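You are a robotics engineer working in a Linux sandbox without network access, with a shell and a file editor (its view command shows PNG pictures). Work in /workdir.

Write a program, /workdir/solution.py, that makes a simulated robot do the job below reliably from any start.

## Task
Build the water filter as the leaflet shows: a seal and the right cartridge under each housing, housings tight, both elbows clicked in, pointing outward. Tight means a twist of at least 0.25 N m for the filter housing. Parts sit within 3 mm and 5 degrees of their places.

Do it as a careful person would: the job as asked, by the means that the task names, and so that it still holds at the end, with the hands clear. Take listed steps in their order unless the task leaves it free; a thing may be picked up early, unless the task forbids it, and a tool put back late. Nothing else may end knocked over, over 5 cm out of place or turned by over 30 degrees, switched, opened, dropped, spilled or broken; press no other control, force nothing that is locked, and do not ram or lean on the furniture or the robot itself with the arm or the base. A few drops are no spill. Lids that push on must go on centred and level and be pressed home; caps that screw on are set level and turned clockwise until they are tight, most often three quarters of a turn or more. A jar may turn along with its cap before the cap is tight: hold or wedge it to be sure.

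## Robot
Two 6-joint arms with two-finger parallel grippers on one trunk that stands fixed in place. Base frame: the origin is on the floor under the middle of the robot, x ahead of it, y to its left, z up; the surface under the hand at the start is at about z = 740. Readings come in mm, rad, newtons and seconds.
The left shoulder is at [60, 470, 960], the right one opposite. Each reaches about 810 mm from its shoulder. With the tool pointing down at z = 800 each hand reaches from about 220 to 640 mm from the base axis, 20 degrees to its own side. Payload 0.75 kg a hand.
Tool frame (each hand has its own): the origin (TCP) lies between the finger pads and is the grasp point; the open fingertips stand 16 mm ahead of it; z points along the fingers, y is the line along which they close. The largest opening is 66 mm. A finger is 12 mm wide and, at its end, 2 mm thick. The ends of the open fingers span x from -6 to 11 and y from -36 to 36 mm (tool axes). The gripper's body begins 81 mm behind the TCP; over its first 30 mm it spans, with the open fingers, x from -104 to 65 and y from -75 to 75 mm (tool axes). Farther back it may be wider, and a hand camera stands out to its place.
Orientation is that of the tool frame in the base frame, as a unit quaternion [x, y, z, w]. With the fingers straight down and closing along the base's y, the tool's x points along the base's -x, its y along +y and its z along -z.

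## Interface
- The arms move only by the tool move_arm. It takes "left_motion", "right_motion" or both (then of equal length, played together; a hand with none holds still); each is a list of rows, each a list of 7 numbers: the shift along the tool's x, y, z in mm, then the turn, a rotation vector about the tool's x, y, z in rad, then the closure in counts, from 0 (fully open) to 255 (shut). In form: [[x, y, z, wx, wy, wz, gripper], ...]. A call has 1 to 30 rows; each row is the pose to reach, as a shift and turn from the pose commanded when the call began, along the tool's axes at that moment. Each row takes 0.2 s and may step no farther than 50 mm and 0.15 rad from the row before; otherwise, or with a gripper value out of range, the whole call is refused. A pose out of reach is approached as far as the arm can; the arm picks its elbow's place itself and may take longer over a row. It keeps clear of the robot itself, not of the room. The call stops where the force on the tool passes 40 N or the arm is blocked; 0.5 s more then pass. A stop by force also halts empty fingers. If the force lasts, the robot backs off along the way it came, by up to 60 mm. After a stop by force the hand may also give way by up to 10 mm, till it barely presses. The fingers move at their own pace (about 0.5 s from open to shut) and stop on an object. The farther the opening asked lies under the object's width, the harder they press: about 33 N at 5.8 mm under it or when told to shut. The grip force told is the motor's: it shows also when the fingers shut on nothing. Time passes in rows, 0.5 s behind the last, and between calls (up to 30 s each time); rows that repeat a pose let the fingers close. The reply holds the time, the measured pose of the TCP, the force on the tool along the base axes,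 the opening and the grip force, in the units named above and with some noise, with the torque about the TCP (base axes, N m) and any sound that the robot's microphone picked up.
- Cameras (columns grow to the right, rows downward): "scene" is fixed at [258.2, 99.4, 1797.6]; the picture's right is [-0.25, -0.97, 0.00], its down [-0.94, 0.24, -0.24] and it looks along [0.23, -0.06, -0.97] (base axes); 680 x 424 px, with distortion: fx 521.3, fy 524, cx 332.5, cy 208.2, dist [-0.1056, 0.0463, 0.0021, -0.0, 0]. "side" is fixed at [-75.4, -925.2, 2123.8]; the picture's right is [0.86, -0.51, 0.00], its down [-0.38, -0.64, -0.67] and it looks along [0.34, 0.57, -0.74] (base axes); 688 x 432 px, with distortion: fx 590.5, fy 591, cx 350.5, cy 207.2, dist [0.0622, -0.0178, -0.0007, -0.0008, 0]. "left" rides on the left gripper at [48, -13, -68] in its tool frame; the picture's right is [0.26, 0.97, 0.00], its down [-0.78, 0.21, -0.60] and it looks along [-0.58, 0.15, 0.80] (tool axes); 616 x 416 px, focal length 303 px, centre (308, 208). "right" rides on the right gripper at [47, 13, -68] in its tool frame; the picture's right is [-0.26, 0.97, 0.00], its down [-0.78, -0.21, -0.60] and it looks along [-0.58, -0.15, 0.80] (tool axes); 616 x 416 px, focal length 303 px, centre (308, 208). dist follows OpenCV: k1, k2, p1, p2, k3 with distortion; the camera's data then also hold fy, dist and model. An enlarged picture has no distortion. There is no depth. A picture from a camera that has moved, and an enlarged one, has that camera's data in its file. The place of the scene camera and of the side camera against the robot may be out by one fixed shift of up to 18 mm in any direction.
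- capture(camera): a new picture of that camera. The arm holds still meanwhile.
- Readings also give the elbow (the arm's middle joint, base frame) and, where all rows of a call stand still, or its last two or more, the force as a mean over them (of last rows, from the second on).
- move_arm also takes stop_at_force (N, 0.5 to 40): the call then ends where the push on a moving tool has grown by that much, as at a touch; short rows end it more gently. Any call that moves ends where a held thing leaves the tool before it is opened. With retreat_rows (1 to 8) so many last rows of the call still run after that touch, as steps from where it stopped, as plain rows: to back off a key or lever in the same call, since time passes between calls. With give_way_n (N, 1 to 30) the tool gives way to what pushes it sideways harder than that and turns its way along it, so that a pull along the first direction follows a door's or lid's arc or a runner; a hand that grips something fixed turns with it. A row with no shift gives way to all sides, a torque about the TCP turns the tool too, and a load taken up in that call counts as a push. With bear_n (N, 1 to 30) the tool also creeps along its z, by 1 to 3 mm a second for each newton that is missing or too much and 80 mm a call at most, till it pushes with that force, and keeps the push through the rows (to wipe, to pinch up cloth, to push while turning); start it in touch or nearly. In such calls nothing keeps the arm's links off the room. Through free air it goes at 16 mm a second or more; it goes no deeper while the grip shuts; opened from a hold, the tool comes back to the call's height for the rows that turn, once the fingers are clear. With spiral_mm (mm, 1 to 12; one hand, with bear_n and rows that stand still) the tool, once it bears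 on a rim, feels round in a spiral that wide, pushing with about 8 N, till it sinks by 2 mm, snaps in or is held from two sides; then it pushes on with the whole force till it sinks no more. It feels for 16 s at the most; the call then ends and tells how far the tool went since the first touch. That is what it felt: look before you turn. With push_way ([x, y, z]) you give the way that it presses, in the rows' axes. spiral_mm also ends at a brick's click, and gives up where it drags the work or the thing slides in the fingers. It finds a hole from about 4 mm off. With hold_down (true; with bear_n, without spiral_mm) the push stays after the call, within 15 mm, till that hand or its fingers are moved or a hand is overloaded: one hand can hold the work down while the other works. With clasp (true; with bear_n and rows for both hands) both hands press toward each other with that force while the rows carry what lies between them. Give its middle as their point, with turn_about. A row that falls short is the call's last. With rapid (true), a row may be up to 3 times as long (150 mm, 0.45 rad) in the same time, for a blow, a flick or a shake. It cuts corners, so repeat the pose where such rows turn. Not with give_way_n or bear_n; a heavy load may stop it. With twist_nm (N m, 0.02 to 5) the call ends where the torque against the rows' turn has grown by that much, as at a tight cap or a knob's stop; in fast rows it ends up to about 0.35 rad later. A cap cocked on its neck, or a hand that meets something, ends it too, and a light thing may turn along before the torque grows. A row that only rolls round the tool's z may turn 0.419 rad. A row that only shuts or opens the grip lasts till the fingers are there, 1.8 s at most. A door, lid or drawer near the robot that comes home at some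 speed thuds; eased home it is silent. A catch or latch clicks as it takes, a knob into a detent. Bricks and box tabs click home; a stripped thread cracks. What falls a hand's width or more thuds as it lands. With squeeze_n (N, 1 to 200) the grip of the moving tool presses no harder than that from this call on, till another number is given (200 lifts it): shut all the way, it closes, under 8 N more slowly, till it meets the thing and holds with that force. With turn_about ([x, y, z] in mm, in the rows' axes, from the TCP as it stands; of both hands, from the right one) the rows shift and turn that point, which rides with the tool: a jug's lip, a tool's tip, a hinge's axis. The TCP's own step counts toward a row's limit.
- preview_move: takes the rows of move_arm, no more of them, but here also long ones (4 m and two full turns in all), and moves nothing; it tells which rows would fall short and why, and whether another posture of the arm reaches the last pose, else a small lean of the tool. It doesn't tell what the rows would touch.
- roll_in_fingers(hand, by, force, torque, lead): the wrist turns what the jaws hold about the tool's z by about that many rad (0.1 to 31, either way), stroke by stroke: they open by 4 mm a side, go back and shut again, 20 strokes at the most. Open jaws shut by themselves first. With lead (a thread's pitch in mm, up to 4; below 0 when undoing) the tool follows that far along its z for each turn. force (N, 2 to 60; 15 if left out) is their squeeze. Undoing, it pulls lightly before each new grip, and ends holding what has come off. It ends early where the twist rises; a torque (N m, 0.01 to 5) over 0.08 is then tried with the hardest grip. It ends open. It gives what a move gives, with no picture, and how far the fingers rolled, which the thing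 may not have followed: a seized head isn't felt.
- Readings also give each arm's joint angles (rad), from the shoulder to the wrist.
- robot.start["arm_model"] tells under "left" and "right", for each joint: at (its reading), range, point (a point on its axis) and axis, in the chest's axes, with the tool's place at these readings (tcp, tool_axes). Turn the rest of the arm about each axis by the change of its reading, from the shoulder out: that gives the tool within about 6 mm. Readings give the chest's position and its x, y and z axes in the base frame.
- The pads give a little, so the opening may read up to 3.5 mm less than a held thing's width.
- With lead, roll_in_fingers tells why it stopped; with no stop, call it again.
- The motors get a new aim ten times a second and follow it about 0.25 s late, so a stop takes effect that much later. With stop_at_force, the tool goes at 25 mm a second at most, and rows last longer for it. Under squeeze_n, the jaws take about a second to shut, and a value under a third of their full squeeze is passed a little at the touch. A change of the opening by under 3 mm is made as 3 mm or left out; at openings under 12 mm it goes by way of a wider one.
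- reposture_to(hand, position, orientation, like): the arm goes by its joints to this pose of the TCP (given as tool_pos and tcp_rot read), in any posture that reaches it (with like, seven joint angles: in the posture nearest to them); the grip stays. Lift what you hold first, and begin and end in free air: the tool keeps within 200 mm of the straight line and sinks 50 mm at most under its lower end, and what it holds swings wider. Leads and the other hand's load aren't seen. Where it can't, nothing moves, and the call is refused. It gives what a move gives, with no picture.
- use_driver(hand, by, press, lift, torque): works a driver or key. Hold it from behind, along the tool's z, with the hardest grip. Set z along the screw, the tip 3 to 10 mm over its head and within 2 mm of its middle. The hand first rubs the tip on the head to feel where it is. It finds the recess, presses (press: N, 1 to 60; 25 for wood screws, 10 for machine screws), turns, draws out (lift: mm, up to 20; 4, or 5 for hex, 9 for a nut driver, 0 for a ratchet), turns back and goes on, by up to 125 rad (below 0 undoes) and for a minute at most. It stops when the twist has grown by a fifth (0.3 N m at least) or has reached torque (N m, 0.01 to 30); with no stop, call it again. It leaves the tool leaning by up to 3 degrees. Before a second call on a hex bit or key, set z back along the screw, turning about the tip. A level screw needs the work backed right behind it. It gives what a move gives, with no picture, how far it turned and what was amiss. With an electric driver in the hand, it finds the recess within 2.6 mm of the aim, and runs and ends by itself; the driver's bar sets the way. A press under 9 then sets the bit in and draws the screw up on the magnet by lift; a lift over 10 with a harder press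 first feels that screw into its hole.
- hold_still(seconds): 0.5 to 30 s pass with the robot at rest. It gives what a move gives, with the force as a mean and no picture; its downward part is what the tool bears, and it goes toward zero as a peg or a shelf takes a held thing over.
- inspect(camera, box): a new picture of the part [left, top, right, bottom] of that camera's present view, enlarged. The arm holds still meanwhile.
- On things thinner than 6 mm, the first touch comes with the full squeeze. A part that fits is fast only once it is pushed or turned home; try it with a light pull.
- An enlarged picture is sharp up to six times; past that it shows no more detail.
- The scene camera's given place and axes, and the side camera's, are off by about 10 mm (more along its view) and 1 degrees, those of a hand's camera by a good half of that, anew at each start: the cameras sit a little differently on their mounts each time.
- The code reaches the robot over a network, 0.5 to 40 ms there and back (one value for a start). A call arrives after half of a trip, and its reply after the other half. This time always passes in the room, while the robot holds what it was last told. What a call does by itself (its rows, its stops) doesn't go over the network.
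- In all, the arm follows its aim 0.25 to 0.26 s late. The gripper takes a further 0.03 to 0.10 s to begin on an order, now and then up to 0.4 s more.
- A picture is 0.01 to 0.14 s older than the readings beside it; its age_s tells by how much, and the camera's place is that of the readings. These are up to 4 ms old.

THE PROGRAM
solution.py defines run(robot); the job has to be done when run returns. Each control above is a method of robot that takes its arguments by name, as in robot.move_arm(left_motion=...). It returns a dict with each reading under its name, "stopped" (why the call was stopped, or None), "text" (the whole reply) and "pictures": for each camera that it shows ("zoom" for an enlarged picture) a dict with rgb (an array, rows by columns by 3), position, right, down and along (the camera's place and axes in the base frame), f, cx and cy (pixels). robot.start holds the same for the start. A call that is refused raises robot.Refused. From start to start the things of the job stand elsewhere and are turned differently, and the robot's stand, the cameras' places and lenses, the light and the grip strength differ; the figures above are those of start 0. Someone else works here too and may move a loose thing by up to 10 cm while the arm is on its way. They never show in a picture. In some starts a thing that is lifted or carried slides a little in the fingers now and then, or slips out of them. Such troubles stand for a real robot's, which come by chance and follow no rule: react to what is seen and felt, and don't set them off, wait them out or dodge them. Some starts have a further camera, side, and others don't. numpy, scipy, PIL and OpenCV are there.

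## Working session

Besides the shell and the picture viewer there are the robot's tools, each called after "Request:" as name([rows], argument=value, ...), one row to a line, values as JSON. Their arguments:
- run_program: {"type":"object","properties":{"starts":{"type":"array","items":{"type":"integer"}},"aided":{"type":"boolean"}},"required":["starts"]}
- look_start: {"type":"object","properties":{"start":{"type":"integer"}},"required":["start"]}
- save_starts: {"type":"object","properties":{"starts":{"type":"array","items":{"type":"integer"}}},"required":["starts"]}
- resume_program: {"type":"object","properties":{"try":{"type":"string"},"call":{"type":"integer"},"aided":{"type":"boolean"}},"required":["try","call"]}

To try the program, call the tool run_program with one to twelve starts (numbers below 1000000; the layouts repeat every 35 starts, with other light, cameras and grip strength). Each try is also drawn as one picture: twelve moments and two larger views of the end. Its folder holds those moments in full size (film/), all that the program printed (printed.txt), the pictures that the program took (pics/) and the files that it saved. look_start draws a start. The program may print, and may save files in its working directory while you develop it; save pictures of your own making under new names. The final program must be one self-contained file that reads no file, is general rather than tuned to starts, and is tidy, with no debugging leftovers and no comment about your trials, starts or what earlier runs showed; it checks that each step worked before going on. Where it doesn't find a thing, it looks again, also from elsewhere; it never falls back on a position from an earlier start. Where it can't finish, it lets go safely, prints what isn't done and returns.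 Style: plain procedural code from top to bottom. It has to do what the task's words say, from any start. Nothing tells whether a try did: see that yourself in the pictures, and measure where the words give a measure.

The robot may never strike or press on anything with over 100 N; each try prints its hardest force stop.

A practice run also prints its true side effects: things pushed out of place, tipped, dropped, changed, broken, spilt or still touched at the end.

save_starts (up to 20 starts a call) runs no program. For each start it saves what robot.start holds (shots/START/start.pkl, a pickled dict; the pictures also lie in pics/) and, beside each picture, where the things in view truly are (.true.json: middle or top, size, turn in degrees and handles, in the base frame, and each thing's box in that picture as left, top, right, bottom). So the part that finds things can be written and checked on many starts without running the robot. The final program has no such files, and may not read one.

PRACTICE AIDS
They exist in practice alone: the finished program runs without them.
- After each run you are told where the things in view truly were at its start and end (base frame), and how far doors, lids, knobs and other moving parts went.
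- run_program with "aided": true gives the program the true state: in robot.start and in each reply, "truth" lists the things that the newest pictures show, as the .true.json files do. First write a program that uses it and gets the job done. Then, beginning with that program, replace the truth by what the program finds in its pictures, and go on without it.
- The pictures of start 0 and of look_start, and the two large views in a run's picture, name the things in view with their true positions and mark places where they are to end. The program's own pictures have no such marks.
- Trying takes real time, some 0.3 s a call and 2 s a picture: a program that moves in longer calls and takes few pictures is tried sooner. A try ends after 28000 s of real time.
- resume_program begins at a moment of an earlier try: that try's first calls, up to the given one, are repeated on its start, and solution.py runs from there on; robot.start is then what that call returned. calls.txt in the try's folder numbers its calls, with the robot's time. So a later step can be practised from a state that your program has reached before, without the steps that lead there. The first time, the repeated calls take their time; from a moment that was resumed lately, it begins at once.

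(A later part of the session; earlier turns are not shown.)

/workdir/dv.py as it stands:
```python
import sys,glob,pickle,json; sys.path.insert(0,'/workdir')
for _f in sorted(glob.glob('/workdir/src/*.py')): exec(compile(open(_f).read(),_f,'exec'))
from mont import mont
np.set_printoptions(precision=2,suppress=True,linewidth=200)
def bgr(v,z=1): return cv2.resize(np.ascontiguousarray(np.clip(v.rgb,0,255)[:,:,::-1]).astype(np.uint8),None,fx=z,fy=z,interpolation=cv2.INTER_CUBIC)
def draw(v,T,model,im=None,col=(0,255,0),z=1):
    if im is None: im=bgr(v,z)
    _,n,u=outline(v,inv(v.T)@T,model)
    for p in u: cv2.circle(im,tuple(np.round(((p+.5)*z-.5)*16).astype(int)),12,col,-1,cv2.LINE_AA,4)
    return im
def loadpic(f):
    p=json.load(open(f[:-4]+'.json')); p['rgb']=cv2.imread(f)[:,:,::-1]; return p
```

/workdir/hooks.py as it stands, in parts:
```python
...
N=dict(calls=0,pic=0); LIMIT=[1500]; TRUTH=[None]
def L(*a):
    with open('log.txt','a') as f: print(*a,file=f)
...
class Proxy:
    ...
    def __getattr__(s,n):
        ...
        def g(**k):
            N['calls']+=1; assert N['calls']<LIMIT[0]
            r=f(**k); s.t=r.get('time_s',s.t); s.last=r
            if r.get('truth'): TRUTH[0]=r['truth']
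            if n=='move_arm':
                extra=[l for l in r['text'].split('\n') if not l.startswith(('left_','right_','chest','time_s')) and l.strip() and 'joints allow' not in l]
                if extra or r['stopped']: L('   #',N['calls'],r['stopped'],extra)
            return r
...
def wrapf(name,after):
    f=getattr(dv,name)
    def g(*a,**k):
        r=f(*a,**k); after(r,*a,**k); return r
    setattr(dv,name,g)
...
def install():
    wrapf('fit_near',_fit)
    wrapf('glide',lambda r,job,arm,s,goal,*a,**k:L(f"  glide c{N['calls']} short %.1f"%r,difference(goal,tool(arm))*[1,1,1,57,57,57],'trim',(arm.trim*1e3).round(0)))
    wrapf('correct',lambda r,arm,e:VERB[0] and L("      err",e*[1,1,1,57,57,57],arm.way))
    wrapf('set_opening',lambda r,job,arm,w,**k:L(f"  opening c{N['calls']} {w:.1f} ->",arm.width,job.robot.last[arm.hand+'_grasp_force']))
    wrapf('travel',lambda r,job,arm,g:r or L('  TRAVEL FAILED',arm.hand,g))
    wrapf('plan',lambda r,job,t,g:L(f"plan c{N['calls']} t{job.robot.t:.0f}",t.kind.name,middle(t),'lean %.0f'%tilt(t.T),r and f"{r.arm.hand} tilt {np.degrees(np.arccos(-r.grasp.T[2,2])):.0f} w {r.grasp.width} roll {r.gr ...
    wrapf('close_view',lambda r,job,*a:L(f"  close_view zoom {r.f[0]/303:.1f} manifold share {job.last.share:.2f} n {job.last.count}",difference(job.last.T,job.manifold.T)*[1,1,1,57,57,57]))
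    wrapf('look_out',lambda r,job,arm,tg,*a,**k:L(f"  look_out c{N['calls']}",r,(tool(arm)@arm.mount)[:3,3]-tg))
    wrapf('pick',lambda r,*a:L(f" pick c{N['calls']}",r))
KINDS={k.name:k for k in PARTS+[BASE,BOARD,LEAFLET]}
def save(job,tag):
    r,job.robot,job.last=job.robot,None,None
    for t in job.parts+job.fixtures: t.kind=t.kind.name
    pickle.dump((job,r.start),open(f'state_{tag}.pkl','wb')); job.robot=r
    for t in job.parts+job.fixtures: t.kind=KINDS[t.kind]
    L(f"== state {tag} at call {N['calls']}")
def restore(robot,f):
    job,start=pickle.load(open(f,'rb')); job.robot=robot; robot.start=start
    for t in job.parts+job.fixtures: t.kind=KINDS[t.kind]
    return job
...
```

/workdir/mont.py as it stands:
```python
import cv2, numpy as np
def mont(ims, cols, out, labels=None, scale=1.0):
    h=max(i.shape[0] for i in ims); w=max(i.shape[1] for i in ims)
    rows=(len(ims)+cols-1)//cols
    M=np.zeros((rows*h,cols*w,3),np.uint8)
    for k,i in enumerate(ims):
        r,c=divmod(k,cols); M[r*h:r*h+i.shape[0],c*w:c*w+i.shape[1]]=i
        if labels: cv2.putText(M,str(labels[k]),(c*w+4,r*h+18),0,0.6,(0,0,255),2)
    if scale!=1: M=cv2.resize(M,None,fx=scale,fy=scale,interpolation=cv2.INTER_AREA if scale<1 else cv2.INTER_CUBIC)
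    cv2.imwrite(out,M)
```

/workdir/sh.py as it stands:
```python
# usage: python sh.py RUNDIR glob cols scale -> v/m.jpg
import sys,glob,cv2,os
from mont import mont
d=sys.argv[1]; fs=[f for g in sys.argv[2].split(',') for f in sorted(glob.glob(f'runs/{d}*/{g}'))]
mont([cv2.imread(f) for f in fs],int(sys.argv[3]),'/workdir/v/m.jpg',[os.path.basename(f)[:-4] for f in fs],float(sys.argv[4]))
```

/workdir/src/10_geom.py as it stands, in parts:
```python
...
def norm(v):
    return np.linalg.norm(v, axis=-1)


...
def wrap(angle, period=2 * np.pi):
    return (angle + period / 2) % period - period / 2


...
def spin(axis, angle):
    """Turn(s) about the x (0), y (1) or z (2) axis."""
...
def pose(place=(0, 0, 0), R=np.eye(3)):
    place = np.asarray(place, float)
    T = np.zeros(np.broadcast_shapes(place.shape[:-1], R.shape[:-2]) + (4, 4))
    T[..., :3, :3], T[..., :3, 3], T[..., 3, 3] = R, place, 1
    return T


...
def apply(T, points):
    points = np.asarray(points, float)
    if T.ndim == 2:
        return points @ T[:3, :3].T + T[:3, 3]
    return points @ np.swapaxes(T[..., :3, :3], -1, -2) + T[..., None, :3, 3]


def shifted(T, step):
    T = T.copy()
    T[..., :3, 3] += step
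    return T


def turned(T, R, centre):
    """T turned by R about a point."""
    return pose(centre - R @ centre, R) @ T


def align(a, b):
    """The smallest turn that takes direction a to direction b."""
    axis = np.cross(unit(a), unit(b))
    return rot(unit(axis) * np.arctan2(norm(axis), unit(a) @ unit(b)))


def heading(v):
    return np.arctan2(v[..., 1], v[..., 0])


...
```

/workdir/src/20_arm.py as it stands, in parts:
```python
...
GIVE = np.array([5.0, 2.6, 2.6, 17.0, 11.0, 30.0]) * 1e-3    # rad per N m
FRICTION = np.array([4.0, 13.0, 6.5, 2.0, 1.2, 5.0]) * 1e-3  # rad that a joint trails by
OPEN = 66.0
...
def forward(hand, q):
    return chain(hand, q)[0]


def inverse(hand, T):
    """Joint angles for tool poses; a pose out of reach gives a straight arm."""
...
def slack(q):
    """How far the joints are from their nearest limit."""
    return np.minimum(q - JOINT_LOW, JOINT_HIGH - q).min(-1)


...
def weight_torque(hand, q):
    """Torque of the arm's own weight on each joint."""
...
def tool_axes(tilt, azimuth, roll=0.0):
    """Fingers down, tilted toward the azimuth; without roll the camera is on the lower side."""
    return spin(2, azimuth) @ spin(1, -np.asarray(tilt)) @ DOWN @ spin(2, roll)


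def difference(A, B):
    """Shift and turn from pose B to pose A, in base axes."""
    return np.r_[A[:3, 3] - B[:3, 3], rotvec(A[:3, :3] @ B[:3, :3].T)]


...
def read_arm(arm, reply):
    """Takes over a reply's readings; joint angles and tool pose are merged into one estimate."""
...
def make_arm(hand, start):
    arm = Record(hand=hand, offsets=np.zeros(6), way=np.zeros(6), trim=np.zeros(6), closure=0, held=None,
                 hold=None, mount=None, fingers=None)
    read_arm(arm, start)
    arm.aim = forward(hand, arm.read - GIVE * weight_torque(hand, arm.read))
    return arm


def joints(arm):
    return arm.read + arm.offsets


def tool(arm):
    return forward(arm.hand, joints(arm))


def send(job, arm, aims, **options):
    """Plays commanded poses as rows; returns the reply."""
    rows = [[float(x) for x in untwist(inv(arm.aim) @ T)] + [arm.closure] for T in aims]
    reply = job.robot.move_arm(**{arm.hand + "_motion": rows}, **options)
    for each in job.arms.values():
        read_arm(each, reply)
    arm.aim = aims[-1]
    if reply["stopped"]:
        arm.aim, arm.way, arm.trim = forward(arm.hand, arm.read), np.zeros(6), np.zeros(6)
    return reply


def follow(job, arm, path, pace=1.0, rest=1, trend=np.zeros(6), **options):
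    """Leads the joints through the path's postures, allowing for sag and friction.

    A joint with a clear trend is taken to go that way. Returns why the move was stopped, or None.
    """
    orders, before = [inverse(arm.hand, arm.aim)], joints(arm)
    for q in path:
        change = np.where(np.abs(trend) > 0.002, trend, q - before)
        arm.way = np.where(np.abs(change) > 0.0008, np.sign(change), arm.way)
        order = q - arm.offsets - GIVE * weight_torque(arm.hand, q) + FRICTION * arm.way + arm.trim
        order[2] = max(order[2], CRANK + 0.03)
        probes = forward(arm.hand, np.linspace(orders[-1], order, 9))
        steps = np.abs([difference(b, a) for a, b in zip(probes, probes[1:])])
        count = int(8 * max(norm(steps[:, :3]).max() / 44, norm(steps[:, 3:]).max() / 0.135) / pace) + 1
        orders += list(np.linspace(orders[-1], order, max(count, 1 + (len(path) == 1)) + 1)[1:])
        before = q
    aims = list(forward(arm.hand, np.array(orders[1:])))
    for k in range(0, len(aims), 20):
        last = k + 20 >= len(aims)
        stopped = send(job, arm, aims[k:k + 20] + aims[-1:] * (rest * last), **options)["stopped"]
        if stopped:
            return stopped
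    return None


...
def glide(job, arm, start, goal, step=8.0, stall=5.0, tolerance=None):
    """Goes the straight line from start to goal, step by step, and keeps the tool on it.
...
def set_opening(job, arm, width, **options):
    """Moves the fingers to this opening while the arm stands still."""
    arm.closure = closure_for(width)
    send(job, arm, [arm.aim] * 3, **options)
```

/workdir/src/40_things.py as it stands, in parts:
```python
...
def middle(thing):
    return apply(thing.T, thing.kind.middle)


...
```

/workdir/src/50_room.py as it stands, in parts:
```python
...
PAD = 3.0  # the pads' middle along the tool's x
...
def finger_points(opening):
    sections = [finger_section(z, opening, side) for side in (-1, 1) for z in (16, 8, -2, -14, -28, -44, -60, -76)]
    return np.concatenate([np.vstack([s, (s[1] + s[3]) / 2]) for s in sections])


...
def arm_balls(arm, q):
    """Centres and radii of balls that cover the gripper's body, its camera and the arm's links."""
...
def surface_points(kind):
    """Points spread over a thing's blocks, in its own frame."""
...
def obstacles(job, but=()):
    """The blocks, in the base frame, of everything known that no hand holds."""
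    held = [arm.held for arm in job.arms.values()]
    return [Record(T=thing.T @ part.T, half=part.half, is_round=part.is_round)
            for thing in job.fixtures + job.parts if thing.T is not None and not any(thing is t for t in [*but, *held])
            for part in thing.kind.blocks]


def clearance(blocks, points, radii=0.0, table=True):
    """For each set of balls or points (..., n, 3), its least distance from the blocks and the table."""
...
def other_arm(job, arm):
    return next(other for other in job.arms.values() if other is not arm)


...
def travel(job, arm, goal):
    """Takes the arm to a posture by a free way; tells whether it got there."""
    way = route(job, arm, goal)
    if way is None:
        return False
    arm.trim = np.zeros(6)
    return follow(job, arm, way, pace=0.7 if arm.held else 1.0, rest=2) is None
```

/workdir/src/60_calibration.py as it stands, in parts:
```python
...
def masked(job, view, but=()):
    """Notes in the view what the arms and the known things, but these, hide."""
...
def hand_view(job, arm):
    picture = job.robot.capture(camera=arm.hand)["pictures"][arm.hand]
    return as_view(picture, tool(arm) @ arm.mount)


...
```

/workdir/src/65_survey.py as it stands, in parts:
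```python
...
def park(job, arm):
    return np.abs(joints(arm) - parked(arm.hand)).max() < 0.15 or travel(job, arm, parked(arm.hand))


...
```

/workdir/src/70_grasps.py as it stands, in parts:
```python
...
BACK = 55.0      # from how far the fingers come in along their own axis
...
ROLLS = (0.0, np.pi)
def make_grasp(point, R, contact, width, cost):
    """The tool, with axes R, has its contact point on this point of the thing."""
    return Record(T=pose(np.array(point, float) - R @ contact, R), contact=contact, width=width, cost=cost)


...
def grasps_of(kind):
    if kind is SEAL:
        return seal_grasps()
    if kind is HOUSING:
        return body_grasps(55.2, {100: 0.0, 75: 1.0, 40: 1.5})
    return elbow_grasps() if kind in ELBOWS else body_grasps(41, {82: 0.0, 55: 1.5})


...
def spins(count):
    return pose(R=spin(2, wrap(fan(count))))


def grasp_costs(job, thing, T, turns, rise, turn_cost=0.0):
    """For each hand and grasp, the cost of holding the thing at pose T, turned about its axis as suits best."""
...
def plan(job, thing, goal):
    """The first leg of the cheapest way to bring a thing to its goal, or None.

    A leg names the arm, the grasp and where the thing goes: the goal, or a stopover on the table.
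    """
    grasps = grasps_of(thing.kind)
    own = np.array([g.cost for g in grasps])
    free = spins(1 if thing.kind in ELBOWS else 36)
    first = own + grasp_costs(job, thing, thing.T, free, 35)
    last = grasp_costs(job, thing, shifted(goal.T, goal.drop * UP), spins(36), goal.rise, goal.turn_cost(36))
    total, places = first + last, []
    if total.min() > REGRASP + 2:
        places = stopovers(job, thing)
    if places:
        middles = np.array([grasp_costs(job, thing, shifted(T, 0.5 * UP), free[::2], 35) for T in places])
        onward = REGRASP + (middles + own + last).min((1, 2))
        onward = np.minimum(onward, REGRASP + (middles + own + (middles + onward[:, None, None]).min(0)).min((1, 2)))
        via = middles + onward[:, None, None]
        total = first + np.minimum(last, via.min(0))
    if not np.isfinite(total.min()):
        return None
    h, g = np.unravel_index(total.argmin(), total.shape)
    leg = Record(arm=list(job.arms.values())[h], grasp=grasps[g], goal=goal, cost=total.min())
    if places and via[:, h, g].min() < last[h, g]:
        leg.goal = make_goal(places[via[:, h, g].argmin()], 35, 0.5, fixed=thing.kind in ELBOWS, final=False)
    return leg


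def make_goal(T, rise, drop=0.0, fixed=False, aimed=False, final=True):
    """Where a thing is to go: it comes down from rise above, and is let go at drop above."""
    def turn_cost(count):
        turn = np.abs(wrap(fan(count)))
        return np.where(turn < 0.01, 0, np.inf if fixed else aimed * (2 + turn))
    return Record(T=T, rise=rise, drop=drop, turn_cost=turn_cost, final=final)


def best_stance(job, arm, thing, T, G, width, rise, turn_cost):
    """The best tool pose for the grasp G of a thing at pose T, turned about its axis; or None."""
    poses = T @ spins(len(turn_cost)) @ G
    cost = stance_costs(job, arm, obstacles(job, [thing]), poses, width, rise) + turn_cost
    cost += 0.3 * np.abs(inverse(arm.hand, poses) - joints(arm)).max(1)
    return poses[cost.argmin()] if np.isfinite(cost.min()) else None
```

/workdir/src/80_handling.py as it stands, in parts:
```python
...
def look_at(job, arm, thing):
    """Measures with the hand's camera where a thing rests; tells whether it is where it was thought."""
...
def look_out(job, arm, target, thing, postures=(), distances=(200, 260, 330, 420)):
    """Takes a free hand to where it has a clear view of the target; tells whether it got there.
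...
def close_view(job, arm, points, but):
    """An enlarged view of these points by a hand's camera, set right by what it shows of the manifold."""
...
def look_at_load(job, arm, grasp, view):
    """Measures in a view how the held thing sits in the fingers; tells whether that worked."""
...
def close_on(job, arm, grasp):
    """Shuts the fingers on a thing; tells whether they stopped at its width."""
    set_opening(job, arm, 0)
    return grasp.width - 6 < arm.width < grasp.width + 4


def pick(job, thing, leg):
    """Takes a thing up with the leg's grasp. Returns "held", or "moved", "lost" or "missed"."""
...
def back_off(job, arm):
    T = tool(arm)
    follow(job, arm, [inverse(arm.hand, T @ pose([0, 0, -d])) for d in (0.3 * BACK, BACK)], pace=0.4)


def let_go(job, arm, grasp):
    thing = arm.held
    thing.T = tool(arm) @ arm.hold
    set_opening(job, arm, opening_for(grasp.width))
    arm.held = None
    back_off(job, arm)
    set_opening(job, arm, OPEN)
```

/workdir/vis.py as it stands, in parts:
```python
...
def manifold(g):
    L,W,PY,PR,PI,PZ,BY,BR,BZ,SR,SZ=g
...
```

```bash
cd /workdir && python - <<'E'
s=open('src/20_arm.py').read()
s=s.replace("""    read_arm(arm, start)
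    arm.aim = forward(hand, arm.read - GIVE * weight_torque(hand, arm.read))
    return arm
""","""    read_arm(arm, start)
    guess_aim(arm)
    return arm


def guess_aim(arm):
    \"\"\"Takes the arm to be commanded to the pose that holds it where it is.\"\"\"
    arm.aim = forward(arm.hand, arm.read - GIVE * weight_torque(arm.hand, arm.read) + 0.7 * FRICTION * arm.way)
    arm.trim = np.zeros(6)
""")
s=s.replace("""    if reply["stopped"]:
        arm.aim, arm.way, arm.trim = forward(arm.hand, arm.read), np.zeros(6), np.zeros(6)
    return reply""","""    if reply["stopped"] or "bear_n" in options:
        arm.way, arm.adrift = np.zeros(6), True
        guess_aim(arm)
    return reply""")
s=s.replace("hold=None, mount=None, fingers=None)","hold=None, adrift=False)")
open('src/20_arm.py','w').write(s)
s=open('src/50_room.py').read()
s=s.replace("""    return follow(job, arm, way, pace=0.7 if arm.held else 1.0, rest=2) is None
""","""    if follow(job, arm, way, pace=0.7 if arm.held else 1.0, rest=2):
        return False
    if arm.adrift and norm(difference(forward(arm.hand, goal), tool(arm))[:3]) > 6:
        guess_aim(arm)
    arm.adrift = False
    return True
""")
open('src/50_room.py','w').write(s)

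s=open('src/70_grasps.py').read()
s=s.replace("last = grasp_costs(job, thing, shifted(goal.T, goal.drop * UP), spins(36), goal.rise, goal.turn_cost(36))",
 "last = grasp_costs(job, thing, goal.T, spins(36), goal.stages[0], goal.turn_cost(36))")
s=s.replace("leg.goal = make_goal(places[via[:, h, g].argmin()], 35, 0.5, fixed=thing.kind in ELBOWS, final=False)","leg.goal = table_goal(thing, places[via[:, h, g].argmin()])")
a=s.index("def make_goal"); b=s.index("def best_stance")
s=s[:a]+'''def make_goal(T, stages, fixed=False, aimed=False, final=True):
    """Where a thing is to go, and the heights over that pose by which it comes down.

    Unless fixed, it may be turned about its axis; if aimed, such a turn has to be made good later.
    """
    def turn_cost(count):
        turn = np.abs(wrap(fan(count)))
        return np.where(turn < 0.01, 0, np.inf if fixed else aimed * (2 + turn))
    return Record(T=T, stages=stages, turn_cost=turn_cost, final=final)


def table_goal(thing, T):
    return make_goal(shifted(T, 0.5 * UP), (35, -3), fixed=thing.kind in ELBOWS, final=False)


'''+s[b:]
s=s.replace("{100: 0.0, 75: 1.0, 40: 1.5}","{104: 0.0, 75: 1.0, 40: 1.5}")
open('src/70_grasps.py','w').write(s)

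s=open('src/80_handling.py').read()
a=s.index("def let_go")
s=s[:a]+'''def holds(arm, grasp):
    return grasp.width - 6 < arm.width < grasp.width + 4 and arm.width > 1.5


def levelled(arm, T):
    """The tool pose that brings the held thing to the place of T, with its axis along that of T."""
    P = tool(arm) @ arm.hold
    return pose(T[:3, 3], align(P[:3, 2], T[:3, 2]) @ P[:3, :3]) @ inv(arm.hold)


def check_load(job, arm, grasp, goal):
    """Measures the held thing's seat in the fingers: a seal with the hand's own camera, else with the other."""
    thing = arm.held
    if thing.kind is SEAL:
        view = masked(job, hand_view(job, arm), [thing])
    else:
        points = np.vstack([apply(tool(arm) @ arm.hold, surface_points(thing.kind)), goal.T[:3, 3]])
        view = close_view(job, other_arm(job, arm), points, [thing])
    return look_at_load(job, arm, grasp, view)


def set_down(job, leg):
    """Brings the held thing down on the leg's goal. Returns how far over it it stays, or None."""
    arm, grasp, goal, thing = leg.arm, leg.grasp, leg.goal, leg.arm.held
    stance = best_stance(job, arm, thing, goal.T, inv(arm.hold), grasp.width, goal.stages[0], goal.turn_cost(72))
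    if stance is None or not travel(job, arm, inverse(arm.hand, shifted(stance, goal.stages[0] * UP))):
        return None
    if thing.kind is not SEAL:
        target = goal.T[:3, 3] + 0.6 * goal.stages[0] * UP
        look_out(job, other_arm(job, arm), target, thing, [inverse(arm.hand, stance)])
    for high, low in zip(goal.stages, goal.stages[1:]):
        check_load(job, arm, grasp, goal)
        stance = levelled(arm, goal.T)
        step = 16 if high - low > 50 else 7
        over = low + glide(job, arm, shifted(stance, high * UP), shifted(stance, low * UP), step, step, 0.7)
        if over > low + 5:
            break
    return over


'''+s[a:]
s=s.replace("""    return grasp.width - 6 < arm.width < grasp.width + 4


def pick""","""    return holds(arm, grasp)


def pick""").replace("    set_opening(job, arm, 0)\n","    set_opening(job, arm, 0, squeeze_n=200)\n")
open('src/80_handling.py','w').write(s)
open('src/85_housings.py','w').write('''

# ---------------------------------------------------------------- screwing a housing on

THREAD_START, THREAD_END = 11.0, 4.0    # height of the housing's rim over the manifold's top
NOTCH = np.radians(6)                   # step of a stroke
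TIGHT = 0.5                             # N m as read; the joints' friction makes up some 0.15 of it


def cone(job, arm, housing, T, turns):
    """The postures of tool pose T turned about the housing's axis, and the room that each has to spare."""
    centre = pose(housing.T[:3, 3])
    poses = centre @ pose(R=spin(2, turns)) @ inv(centre) @ T
    q = inverse(arm.hand, poses)
    blocks = obstacles(job, [housing])
    room = np.minimum(clearance(blocks, apply(poses, finger_points(OPEN))), clearance(blocks, *arm_balls(arm, q)) - 3)
    return q, np.minimum(room - 3, 100 * (slack(q) - 0.1))


def run_length(spare):
    """How many postures from the first on have room."""
    return int(np.argmin(np.r_[spare, -1] > 0))


def plan_stroke(job, housing):
    """The arm, and the tool pose with which the longest clockwise stroke begins; the stroke's length."""
    best = (-np.inf, None)
    turns = -NOTCH * np.arange(90)
    for arm in job.arms.values():
        for tilt in np.radians([10, 15, 20, 25, 30, 40]):
            for roll in ROLLS:
                T = pose(housing.T[:3, 3]) @ make_grasp([0, 0, 110], tool_axes(tilt, 0, roll), [PAD, 0, 5], 0, 0).T
                q, spare = cone(job, arm, housing, T, turns)
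                for k in np.flatnonzero(spare[:60] > 0):
                    count = min(run_length(spare[k:]), 25)
                    merit = count - 6 * tilt + 0.3 * min(spare[k:k + count].min(), 12) - 4 * np.ptp(q[k:k + count, 3])
                    if merit > best[0] and count > 3:
                        best = (merit, (arm, turned(T, spin(2, turns[k]), housing.T[:3, 3]), count))
    return best[1]


def twist_on(job, arm):
    """Torque with which the held housing resists being turned clockwise."""
    return job.robot.hold_still(seconds=0.5)[arm.hand + "_wrist_torque"][2]


def stroke(job, arm, housing, count):
    """Turns the gripped housing clockwise by up to so many notches; returns the turn and whether it got stiff."""
    start = tool(arm)
    q, spare = cone(job, arm, housing, shifted(start, -2.5 * UP), -NOTCH * np.arange(1, count))
    count = run_length(spare + 4)
    stopped = count and follow(job, arm, q[:count], twist_nm=0.3, batch=28)
    return (heading(start[:3, 1]) - heading(tool(arm)[:3, 1])) % (2 * np.pi), bool(stopped)


def nip_up(job, arm, housing):
    """Turns the gripped housing on in small steps; tells whether the twist passed what counts as tight."""
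    for q in cone(job, arm, housing, tool(arm), -np.radians(np.arange(1, 7)))[0]:
        follow(job, arm, [q])
        if twist_on(job, arm) > TIGHT:
            return True
    return False


def screw_on(job, housing):
    """Screws a housing that stands on its thread down by strokes; tells whether it got tight."""
    found = plan_stroke(job, housing)
    if found is None:
        return False
    arm, start, count = found
    park(job, other_arm(job, arm))
    if not travel(job, arm, inverse(arm.hand, start @ pose([0, 0, -BACK]))):
        return False
    glide(job, arm, start @ pose([0, 0, -0.8 * BACK]), start, 12, 8, 1.5)
    gone, stiff, tight = 0.0, 0, False
    while not tight and stiff < 4 and gone < 12 * np.pi:
        set_opening(job, arm, 0, squeeze_n=22 if stiff < 2 else 200)
        if not 48 < arm.width < 60:
            break
        tight = stiff > 0 and nip_up(job, arm, housing)
        turn, stopped = (0, False) if tight else stroke(job, arm, housing, count)
        gone, stiff = gone + turn, stiff + stopped
        set_opening(job, arm, OPEN)
        if not tight:
            start = shifted(start, -turn / (2 * np.pi) * 2.3 * UP * (gone < 6 * np.pi))
            back = cone(job, arm, housing, start, -np.linspace(turn, 0, int(turn / 0.25) + 2))[0]
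            follow(job, arm, back[1:])
    set_opening(job, arm, OPEN)
    back_off(job, arm)
    return tight
''')
s=open('src/20_arm.py').read()
s=s.replace("trend=np.zeros(6), **options","trend=np.zeros(6), batch=20, **options")
s=s.replace("""    for k in range(0, len(aims), 20):
        last = k + 20 >= len(aims)
        stopped = send(job, arm, aims[k:k + 20] + aims[-1:] * (rest * last), **options)["stopped"]""","""    for k in range(0, len(aims), 28):
        last = k + 28 >= len(aims)
        stopped = send(job, arm, aims[k:k + 28] + aims[-1:] * (rest * last), **options)["stopped"]""").replace(" batch=20,","")
open('src/20_arm.py','w').write(s)
s=open('src/85_housings.py').read().replace(", batch=28","")
open('src/85_housings.py','w').write(s)
s=open('hooks.py').read()
s=s.replace("""    wrapf('pick',""","""    wrapf('set_down',lambda r,*a:L(f" set_down c{N['calls']}",r))
    wrapf('stroke',lambda r,job,arm,h,n:L(f"  stroke c{N['calls']} {np.degrees(r[0]):.0f} of {6*(n-1)}",r[1],tool(arm)[:3,3]-h.T[:3,3],job.robot.last[arm.hand+'_wrist_torque'],job.robot.last[arm.hand+'_wrist_force']))
    wrapf('twist_on',lambda r,*a:L('  twist',r))
    wrapf('plan_stroke',lambda r,*a:L(' plan_stroke',r and (r[0].hand,round(180-tilt(r[1])),r[1][2,0]>0,r[2])))
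    wrapf('screw_on',lambda r,*a:L(f" screw_on c{N['calls']}",r))
    wrapf('pick',""")
s=s.replace("if extra or r['stopped']:","extra=[l for l in extra if l!=r['stopped'] and not l.startswith('stops so')]\n                if extra or r['stopped']:")
s=s.replace("""    for t in job.parts+job.fixtures: t.kind=KINDS[t.kind]
    return job""","""    for t in job.parts+job.fixtures: t.kind=KINDS[t.kind]
    for a in job.arms.values(): a.adrift=getattr(a,'adrift',False)
    return job""")
open('hooks.py','w').write(s)
E
cat > solution.py <<'E'
import sys; sys.path.insert(0,'/workdir')
import hooks,dv
hooks.install()
from hooks import *
from dv import *
def move(job,thing,goal):
    for k in range(4):
        leg=plan(job,thing,goal)
        if pick(job,thing,leg)!='held': continue
        assert set_down(job,leg) is not None
        if leg.goal.final: return leg
        let_go(job,leg.arm,leg.grasp); look_at(job,leg.arm,thing)
def run(robot):
    LIMIT[0]=600; robot=Proxy(robot); job=restore(robot,'/workdir/runs/017_start0/state_cart.pkl'); M=job.manifold.T
    hs=sorted([p for p in job.parts if p.kind is HOUSING],key=lambda h:middle(h)[1])
    for h,y in zip(hs,(-85,0,85)):
        goal=make_goal(M@pose([0,y,11]),(130,112,10,-5))
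        leg=move(job,h,goal); arm=leg.arm
        h.T=goal.T; stroke(job,arm,h,12); let_go(job,arm,leg.grasp); h.T=goal.T
        screw_on(job,h); h.T=M@pose([0,y,4]); save(job,f'h{y}')
E
```

```text
(no output)
```

Request:
resume_program(try="017_start0", call=197, aided=true)

```text
start 0: the program ran to its end; ended at 909 s after 275 calls; force stops 0; side effects: none; picture: runs/024_start0/film.png
truly, at the start (base frame, mm): seal ring middle [608.0, -218.0, 760.0], turned -101.0 degrees; sediment cartridge middle [345.0, 411.0, 791.0], turned 98.0 degrees; seal ring middle [590.0, -307.0, 760.0], turned -101.0 degrees; carbon cartridge middle [299.0, 122.0, 791.0], turned 134.0 degrees; seal ring middle [661.0, -274.0, 760.0], turned -101.0 degrees; softener cartridge middle [462.0, 309.0, 791.0], turned 166.0 degrees; filter housing middle [585.0, 73.0, 769.0], turned 110.0 degrees; filter housing middle [566.0, 261.0, 811.0], turned -72.0 degrees; filter housing middle [584.0, 397.0, 769.0], turned -106.0 degrees; red elbow middle [475.0, -287.0, 749.0], turned -68.0 degrees; blue elbow middle [454.0, -206.0, 750.0], turned 124.0 degrees; parts board middle [625.0, -300.0, 750.0], turned -101.0 degrees; leaflet middle [754.0, 63.0, 873.0], turned -88.0 degrees
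truly, at the end (base frame, mm): seal ring middle [480.0, 85.0, 782.0], turned -47.0 degrees; sediment cartridge middle [479.0, 85.0, 843.0], turned 118.0 degrees; seal ring middle [480.0, -85.0, 782.0], turned -55.0 degrees; carbon cartridge middle [479.0, 1.0, 843.0], turned 177.0 degrees; seal ring middle [480.0, 0.0, 782.0], turned -63.0 degrees; softener cartridge middle [480.0, -85.0, 843.0], turned -149.0 degrees; filter housing middle [480.0, -85.0, 855.0], turned 178.0 degrees; filter housing middle [480.0, 0.0, 855.0], turned -91.0 degrees; filter housing middle [480.0, 85.0, 855.0], turned 42.0 degrees; red elbow middle [475.0, -287.0, 749.0], turned -68.0 degrees; blue elbow middle [454.0, -206.0, 750.0], turned 124.0 degrees; leaflet middle [754.0, 63.0, 873.0], turned -88.0 degrees
```

```bash
cd /workdir && rm -f v/m.jpg; cat runs/024_start0/log.txt | grep -v "opening\|close_view"; tail -4 runs/024_start0/printed.txt; tail -1 runs/024_start0/calls.txt; python sh.py 024 'fit*.jpg' 5 .5
```

```text
plan c0 t0 housing [582.06  68.   768.39] lean 91 left tilt 70 w 55.2 roll True cost 6.4 to [478.47 -83.85 791.  ] final True
  fit1 c2 housing share 0.62 n 82 moved [ 0.21 -0.99  0.33] [ 4.4 22.5 -0.1] lean 90.5 | est [583.39  72.9  768.67] true-est [1.61 0.1  0.33] tilt 90 yaw 110.0
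  glide c9 short 0.2 [ 0.03 -0.58  0.07  0.07 -0.03  0.28] trim [  0.   4. -16.  -1.   7.  -1.]
 pick c11 held
  look_out c15 True [-126.09 -204.58   97.48]
  fit2 c16 housing share 0.70 n 72 moved [-1.25  1.04  1.77] [  0.4  -1.2 -12.7] lean 1.1 | est [476.78 -80.85 989.38] true-est [ 2.22 -1.15 -1.38] tilt 0 yaw 178.0
  glide c20 short 0.2 [-0.37  0.56 -0.17 -0.   -0.05  0.13] trim [  2.  -1. -16.   4.   5.  -8.]
  fit3 c21 housing share 0.81 n 93 moved [ 0.21  0.06 -1.34] [0.4 0.7 8.3] lean 0.8 | est [479.1  -84.39 972.83] true-est [ 1.9  -1.61  0.17] tilt 1 yaw 178.0
  glide c30 short -1.8 [ 0.32 -0.54  1.82 -0.35  0.13  0.02] trim [ 1.  0. -9. -3.  3. -2.]
  fit4 c31 housing share 0.69 n 72 moved [-0.3  -0.6   0.37] [-0.5 -0.  12.8] lean 0.2 | est [477.92 -83.66 870.56] true-est [ 1.08 -1.34  0.44] tilt 1 yaw 178.0
  glide c35 short 5.5 [-0.05  0.02 -5.53 -0.11  0.38 -0.19] trim [  0.   1. -13.   0.   3.  -6.]
 set_down c35 0.530682661149485
  stroke c36 12 of 66 False [ -1.8    0.71 102.02] [-0.11, -0.06, 0.15] [0.5, -6.8, -4.0]
 plan_stroke ('right', 10, np.False_, 25)
  glide c47 short -1.7 [ 0.44  0.95  1.84  0.22 -0.5  -0.13] trim [ 1.  2. -3. -0.  4. -0.]
  stroke c49 144 of 144 False [  0.52  -0.8  112.24] [-0.24, 0.33, 0.18] [-10.9, -13.2, -1.1]
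  stroke c53 144 of 144 False [  2.54  -2.85 111.39] [0.05, -0.2, 0.18] [-12.1, -13.9, -0.1]
  stroke c57 144 of 144 False [  0.67  -0.9  111.15] [-0.16, 0.2, 0.18] [-9.9, -12.6, 0.1]
  stroke c61 144 of 144 False [  1.48  -1.62 109.87] [0.37, -0.35, 0.17] [-11.4, -14.4, 0.2]
  stroke c65 144 of 144 False [  1.79  -2.23 109.01] [-0.43, 0.29, 0.15] [5.1, 3.9, 3.5]
  stroke c69 144 of 144 False [  2.27  -2.92 108.82] [-0.2, 0.09, 0.19] [-10.9, -12.8, -1.0]
  stroke c73 144 of 144 False [  0.7   -1.01 107.23] [-0.11, 0.11, 0.18] [-10.1, -12.9, 0.2]
   # 77 stopped in row 11 (right hand): the torque grew by the amount asked; the commanded pose is now the measured one []
  stroke c77 54 of 144 True [  1.22   0.8  107.1 ] [-0.31, -0.05, -0.43] [1.0, 1.1, 0.1]
  twist 0.36
  twist 0.58
 screw_on c87 True
== state h-85 at call 87
plan c87 t497 housing [565.06 262.41 804.88] lean 0 left tilt 30 w 55.2 roll False cost 0.5 to [478.52   1.15 791.  ] final True
  fit5 c90 housing share 0.69 n 82 moved [-0.55 -0.42  0.53] [-0.1 -0.  16.7] lean 0.2 | est [564.51 261.97 811.41] true-est [ 1.49 -0.97 -0.41] tilt 0 yaw -72.0
  glide c98 short -0.2 [ 0.36 -0.72  0.7  -0.06 -0.08 -0.2 ] trim [ -1.   1. -12.  -7.   7.  10.]
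 pick c100 held
  look_out c102 True [-228.09  -78.25   98.2 ]
  fit6 c103 housing share 0.82 n 90 moved [ 0.24 -0.    1.01] [ 0.1 -0.3  7. ] lean 0.5 | est [475.66   0.23 986.2 ] true-est [ 1.34 -1.23 -1.2 ] tilt 0 yaw -84.0
  glide c107 short -3.5 [ 0.17  0.38  3.46 -0.38 -0.25  0.04] trim [ -4.   1. -14.   0.   9.   1.]
  fit7 c108 housing share 0.75 n 88 moved [ 1.03  0.43 -1.37] [-0.5 -2.1 32.9] lean 1.7 | est [479.01   1.45 969.17] true-est [ 0.99 -1.45 -0.17] tilt 1 yaw -84.0
  glide c118 short -0.5 [ 0.38  0.31  0.54 -0.07 -0.11 -0.16] trim [ -2.  -1. -13.   1.   4.   2.]
  fit8 c119 housing share 0.77 n 87 moved [-0.5  -0.37 -0.44] [ 0.1  1.1 -0.7] lean 1.2 | est [477.68   0.49 871.02] true-est [ 1.32 -1.49  0.98] tilt 2 yaw -84.0
  glide c124 short 5.7 [-0.25  2.18 -5.71  0.65  0.47 -0.06] trim [-5. -9. -9. -1.  7.  1.]
 set_down c124 0.713989510947914
  stroke c125 48 of 66 False [ -0.16   0.26 107.85] [0.02, -0.3, 0.26] [-14.9, 9.9, -4.8]
 plan_stroke ('left', 30, np.False_, 19)
  glide c135 short 1.0 [ 0.86 -0.03 -0.61 -0.14 -0.03  0.14] trim [ -2.   6. -18.   1.   6.  -4.]
  stroke c137 108 of 108 False [ -0.2    0.72 115.82] [0.08, 0.05, 0.17] [-15.3, 11.9, -0.2]
  stroke c141 108 of 108 False [  0.13   0.8  115.18] [0.11, 0.02, 0.12] [-15.2, 11.8, 0.2]
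  stroke c145 108 of 108 False [  0.49   1.38 113.43] [0.01, -0.29, 0.15] [-17.9, 14.2, 1.0]
  stroke c149 108 of 108 False [  0.26   0.93 112.69] [0.02, 0.06, 0.19] [-15.6, 12.2, 0.8]
  stroke c153 108 of 108 False [  0.13   1.35 112.63] [0.04, 0.12, 0.17] [-14.7, 11.2, 0.0]
  stroke c157 108 of 108 False [  0.03   1.05 111.02] [0.1, -0.31, 0.14] [-15.7, 12.5, 0.0]
  stroke c161 108 of 108 False [  0.23   1.57 110.54] [0.24, 0.39, 0.21] [-13.0, 8.7, 1.4]
  stroke c165 108 of 108 False [ -0.02   1.   109.04] [0.11, -0.06, 0.2] [-14.1, 11.7, 0.7]
  stroke c169 108 of 108 False [  0.18   0.37 109.58] [0.0, 0.01, 0.17] [-15.4, 12.4, 0.1]
   # 173 stopped in row 14 (left hand): the torque grew by the amount asked; the commanded pose is now the measured one []
  stroke c173 71 of 108 True [  0.61  -1.01 108.18] [0.07, 0.12, -0.21] [6.1, -4.4, 4.0]
  twist 0.29
  twist 0.36
  twist 0.48
  twist 0.58
 screw_on c187 True
== state h0 at call 187
plan c187 t707 housing [588.44 403.82 767.98] lean 91 left tilt 50 w 55.2 roll False cost 1.4 to [478.57  86.15 791.  ] final True
  fit9 c189 housing share 0.87 n 91 moved [-0.64 -1.04  1.78] [6.5 6.1 0.5] lean 90.9 | est [583.42 398.67 769.66] true-est [ 0.58 -1.67 -0.66] tilt 90 yaw -106.0
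  glide c196 short 0.2 [-0.94  0.36 -0.7   0.02  0.59  0.08] trim [ -2.   0. -16.   6.  -4. -20.]
 pick c198 held
  look_out c201 True [-187.68   -1.6    80.69]
  fit10 c202 housing share 0.84 n 72 moved [ 1.5   0.29 -0.46] [-0.8 -0.8 -2.8] lean 0.9 | est [478.96  87.2  986.14] true-est [ 0.04 -1.2  -0.14] tilt 1 yaw 66.0
  glide c207 short -1.6 [ 0.17  0.06  1.57 -0.05  0.01 -0.05] trim [ -0.   7. -24.   2.  12.   8.]
  fit11 c208 housing share 0.79 n 77 moved [ 0.96 -0.28 -0.89] [-0.  -0.9 -2.6] lean 0.9 | est [479.27  85.84 971.54] true-est [-1.27 -0.84  0.46] tilt 1 yaw 66.0
  glide c216 short 0.4 [-0.15  0.36 -0.37  0.35  0.08  0.11] trim [ -1.  11. -27.   4.  15.   5.]
  fit12 c217 housing share 0.71 n 76 moved [0.42 0.36 0.21] [ -0.4  -0.1 -14. ] lean 0.8 | est [479.19  85.95 872.58] true-est [-1.19 -1.95  0.42] tilt 2 yaw 66.0
  glide c222 short 6.0 [-0.21  1.51 -6.03  0.75 -0.11 -0.19] trim [ -1.  10. -23.  -6.  14.   7.]
 set_down c222 1.0322946257260197
  stroke c223 18 of 66 False [  0.16  -0.04 108.48] [-0.38, -0.26, 0.12] [-15.5, 7.3, 0.7]
 plan_stroke ('left', 10, np.False_, 25)
  glide c235 short -0.3 [-0.33  0.79  0.36 -0.01  0.09 -0.11] trim [ -1.   8. -23.   1.  13.  -9.]
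  stroke c237 144 of 144 False [  0.33  -1.35 114.05] [-0.01, -0.46, 0.18] [-15.2, 13.2, 0.8]
  stroke c241 144 of 144 False [  0.31  -1.03 113.09] [0.0, -0.19, 0.14] [-13.2, 10.3, -1.0]
  stroke c245 144 of 144 False [  0.54  -1.75 112.36] [-0.07, -0.52, 0.16] [-14.4, 10.8, 0.7]
  stroke c249 144 of 144 False [  0.22  -1.32 110.86] [-0.01, -0.23, 0.21] [-12.4, 10.0, 1.2]
  stroke c253 144 of 144 False [  0.29  -1.34 109.71] [0.04, -0.28, 0.17] [-14.9, 11.4, 0.2]
  stroke c257 144 of 144 False [  0.37  -0.35 108.49] [-0.01, -0.44, 0.18] [-14.2, 11.2, 0.1]
  stroke c261 144 of 144 False [  0.35  -0.79 108.35] [-0.09, -0.42, 0.19] [-14.8, 11.1, -0.5]
   # 265 stopped in row 18 (left hand): the torque grew by the amount asked; the commanded pose is now the measured one []
  stroke c265 93 of 144 True [  2.1   -1.39 107.38] [-0.18, -0.16, -0.39] [-5.7, 4.9, 0.3]
  twist 0.19
  twist 0.54
 screw_on c275 True
== state h85 at call 275
472 908.6 s move_arm
```

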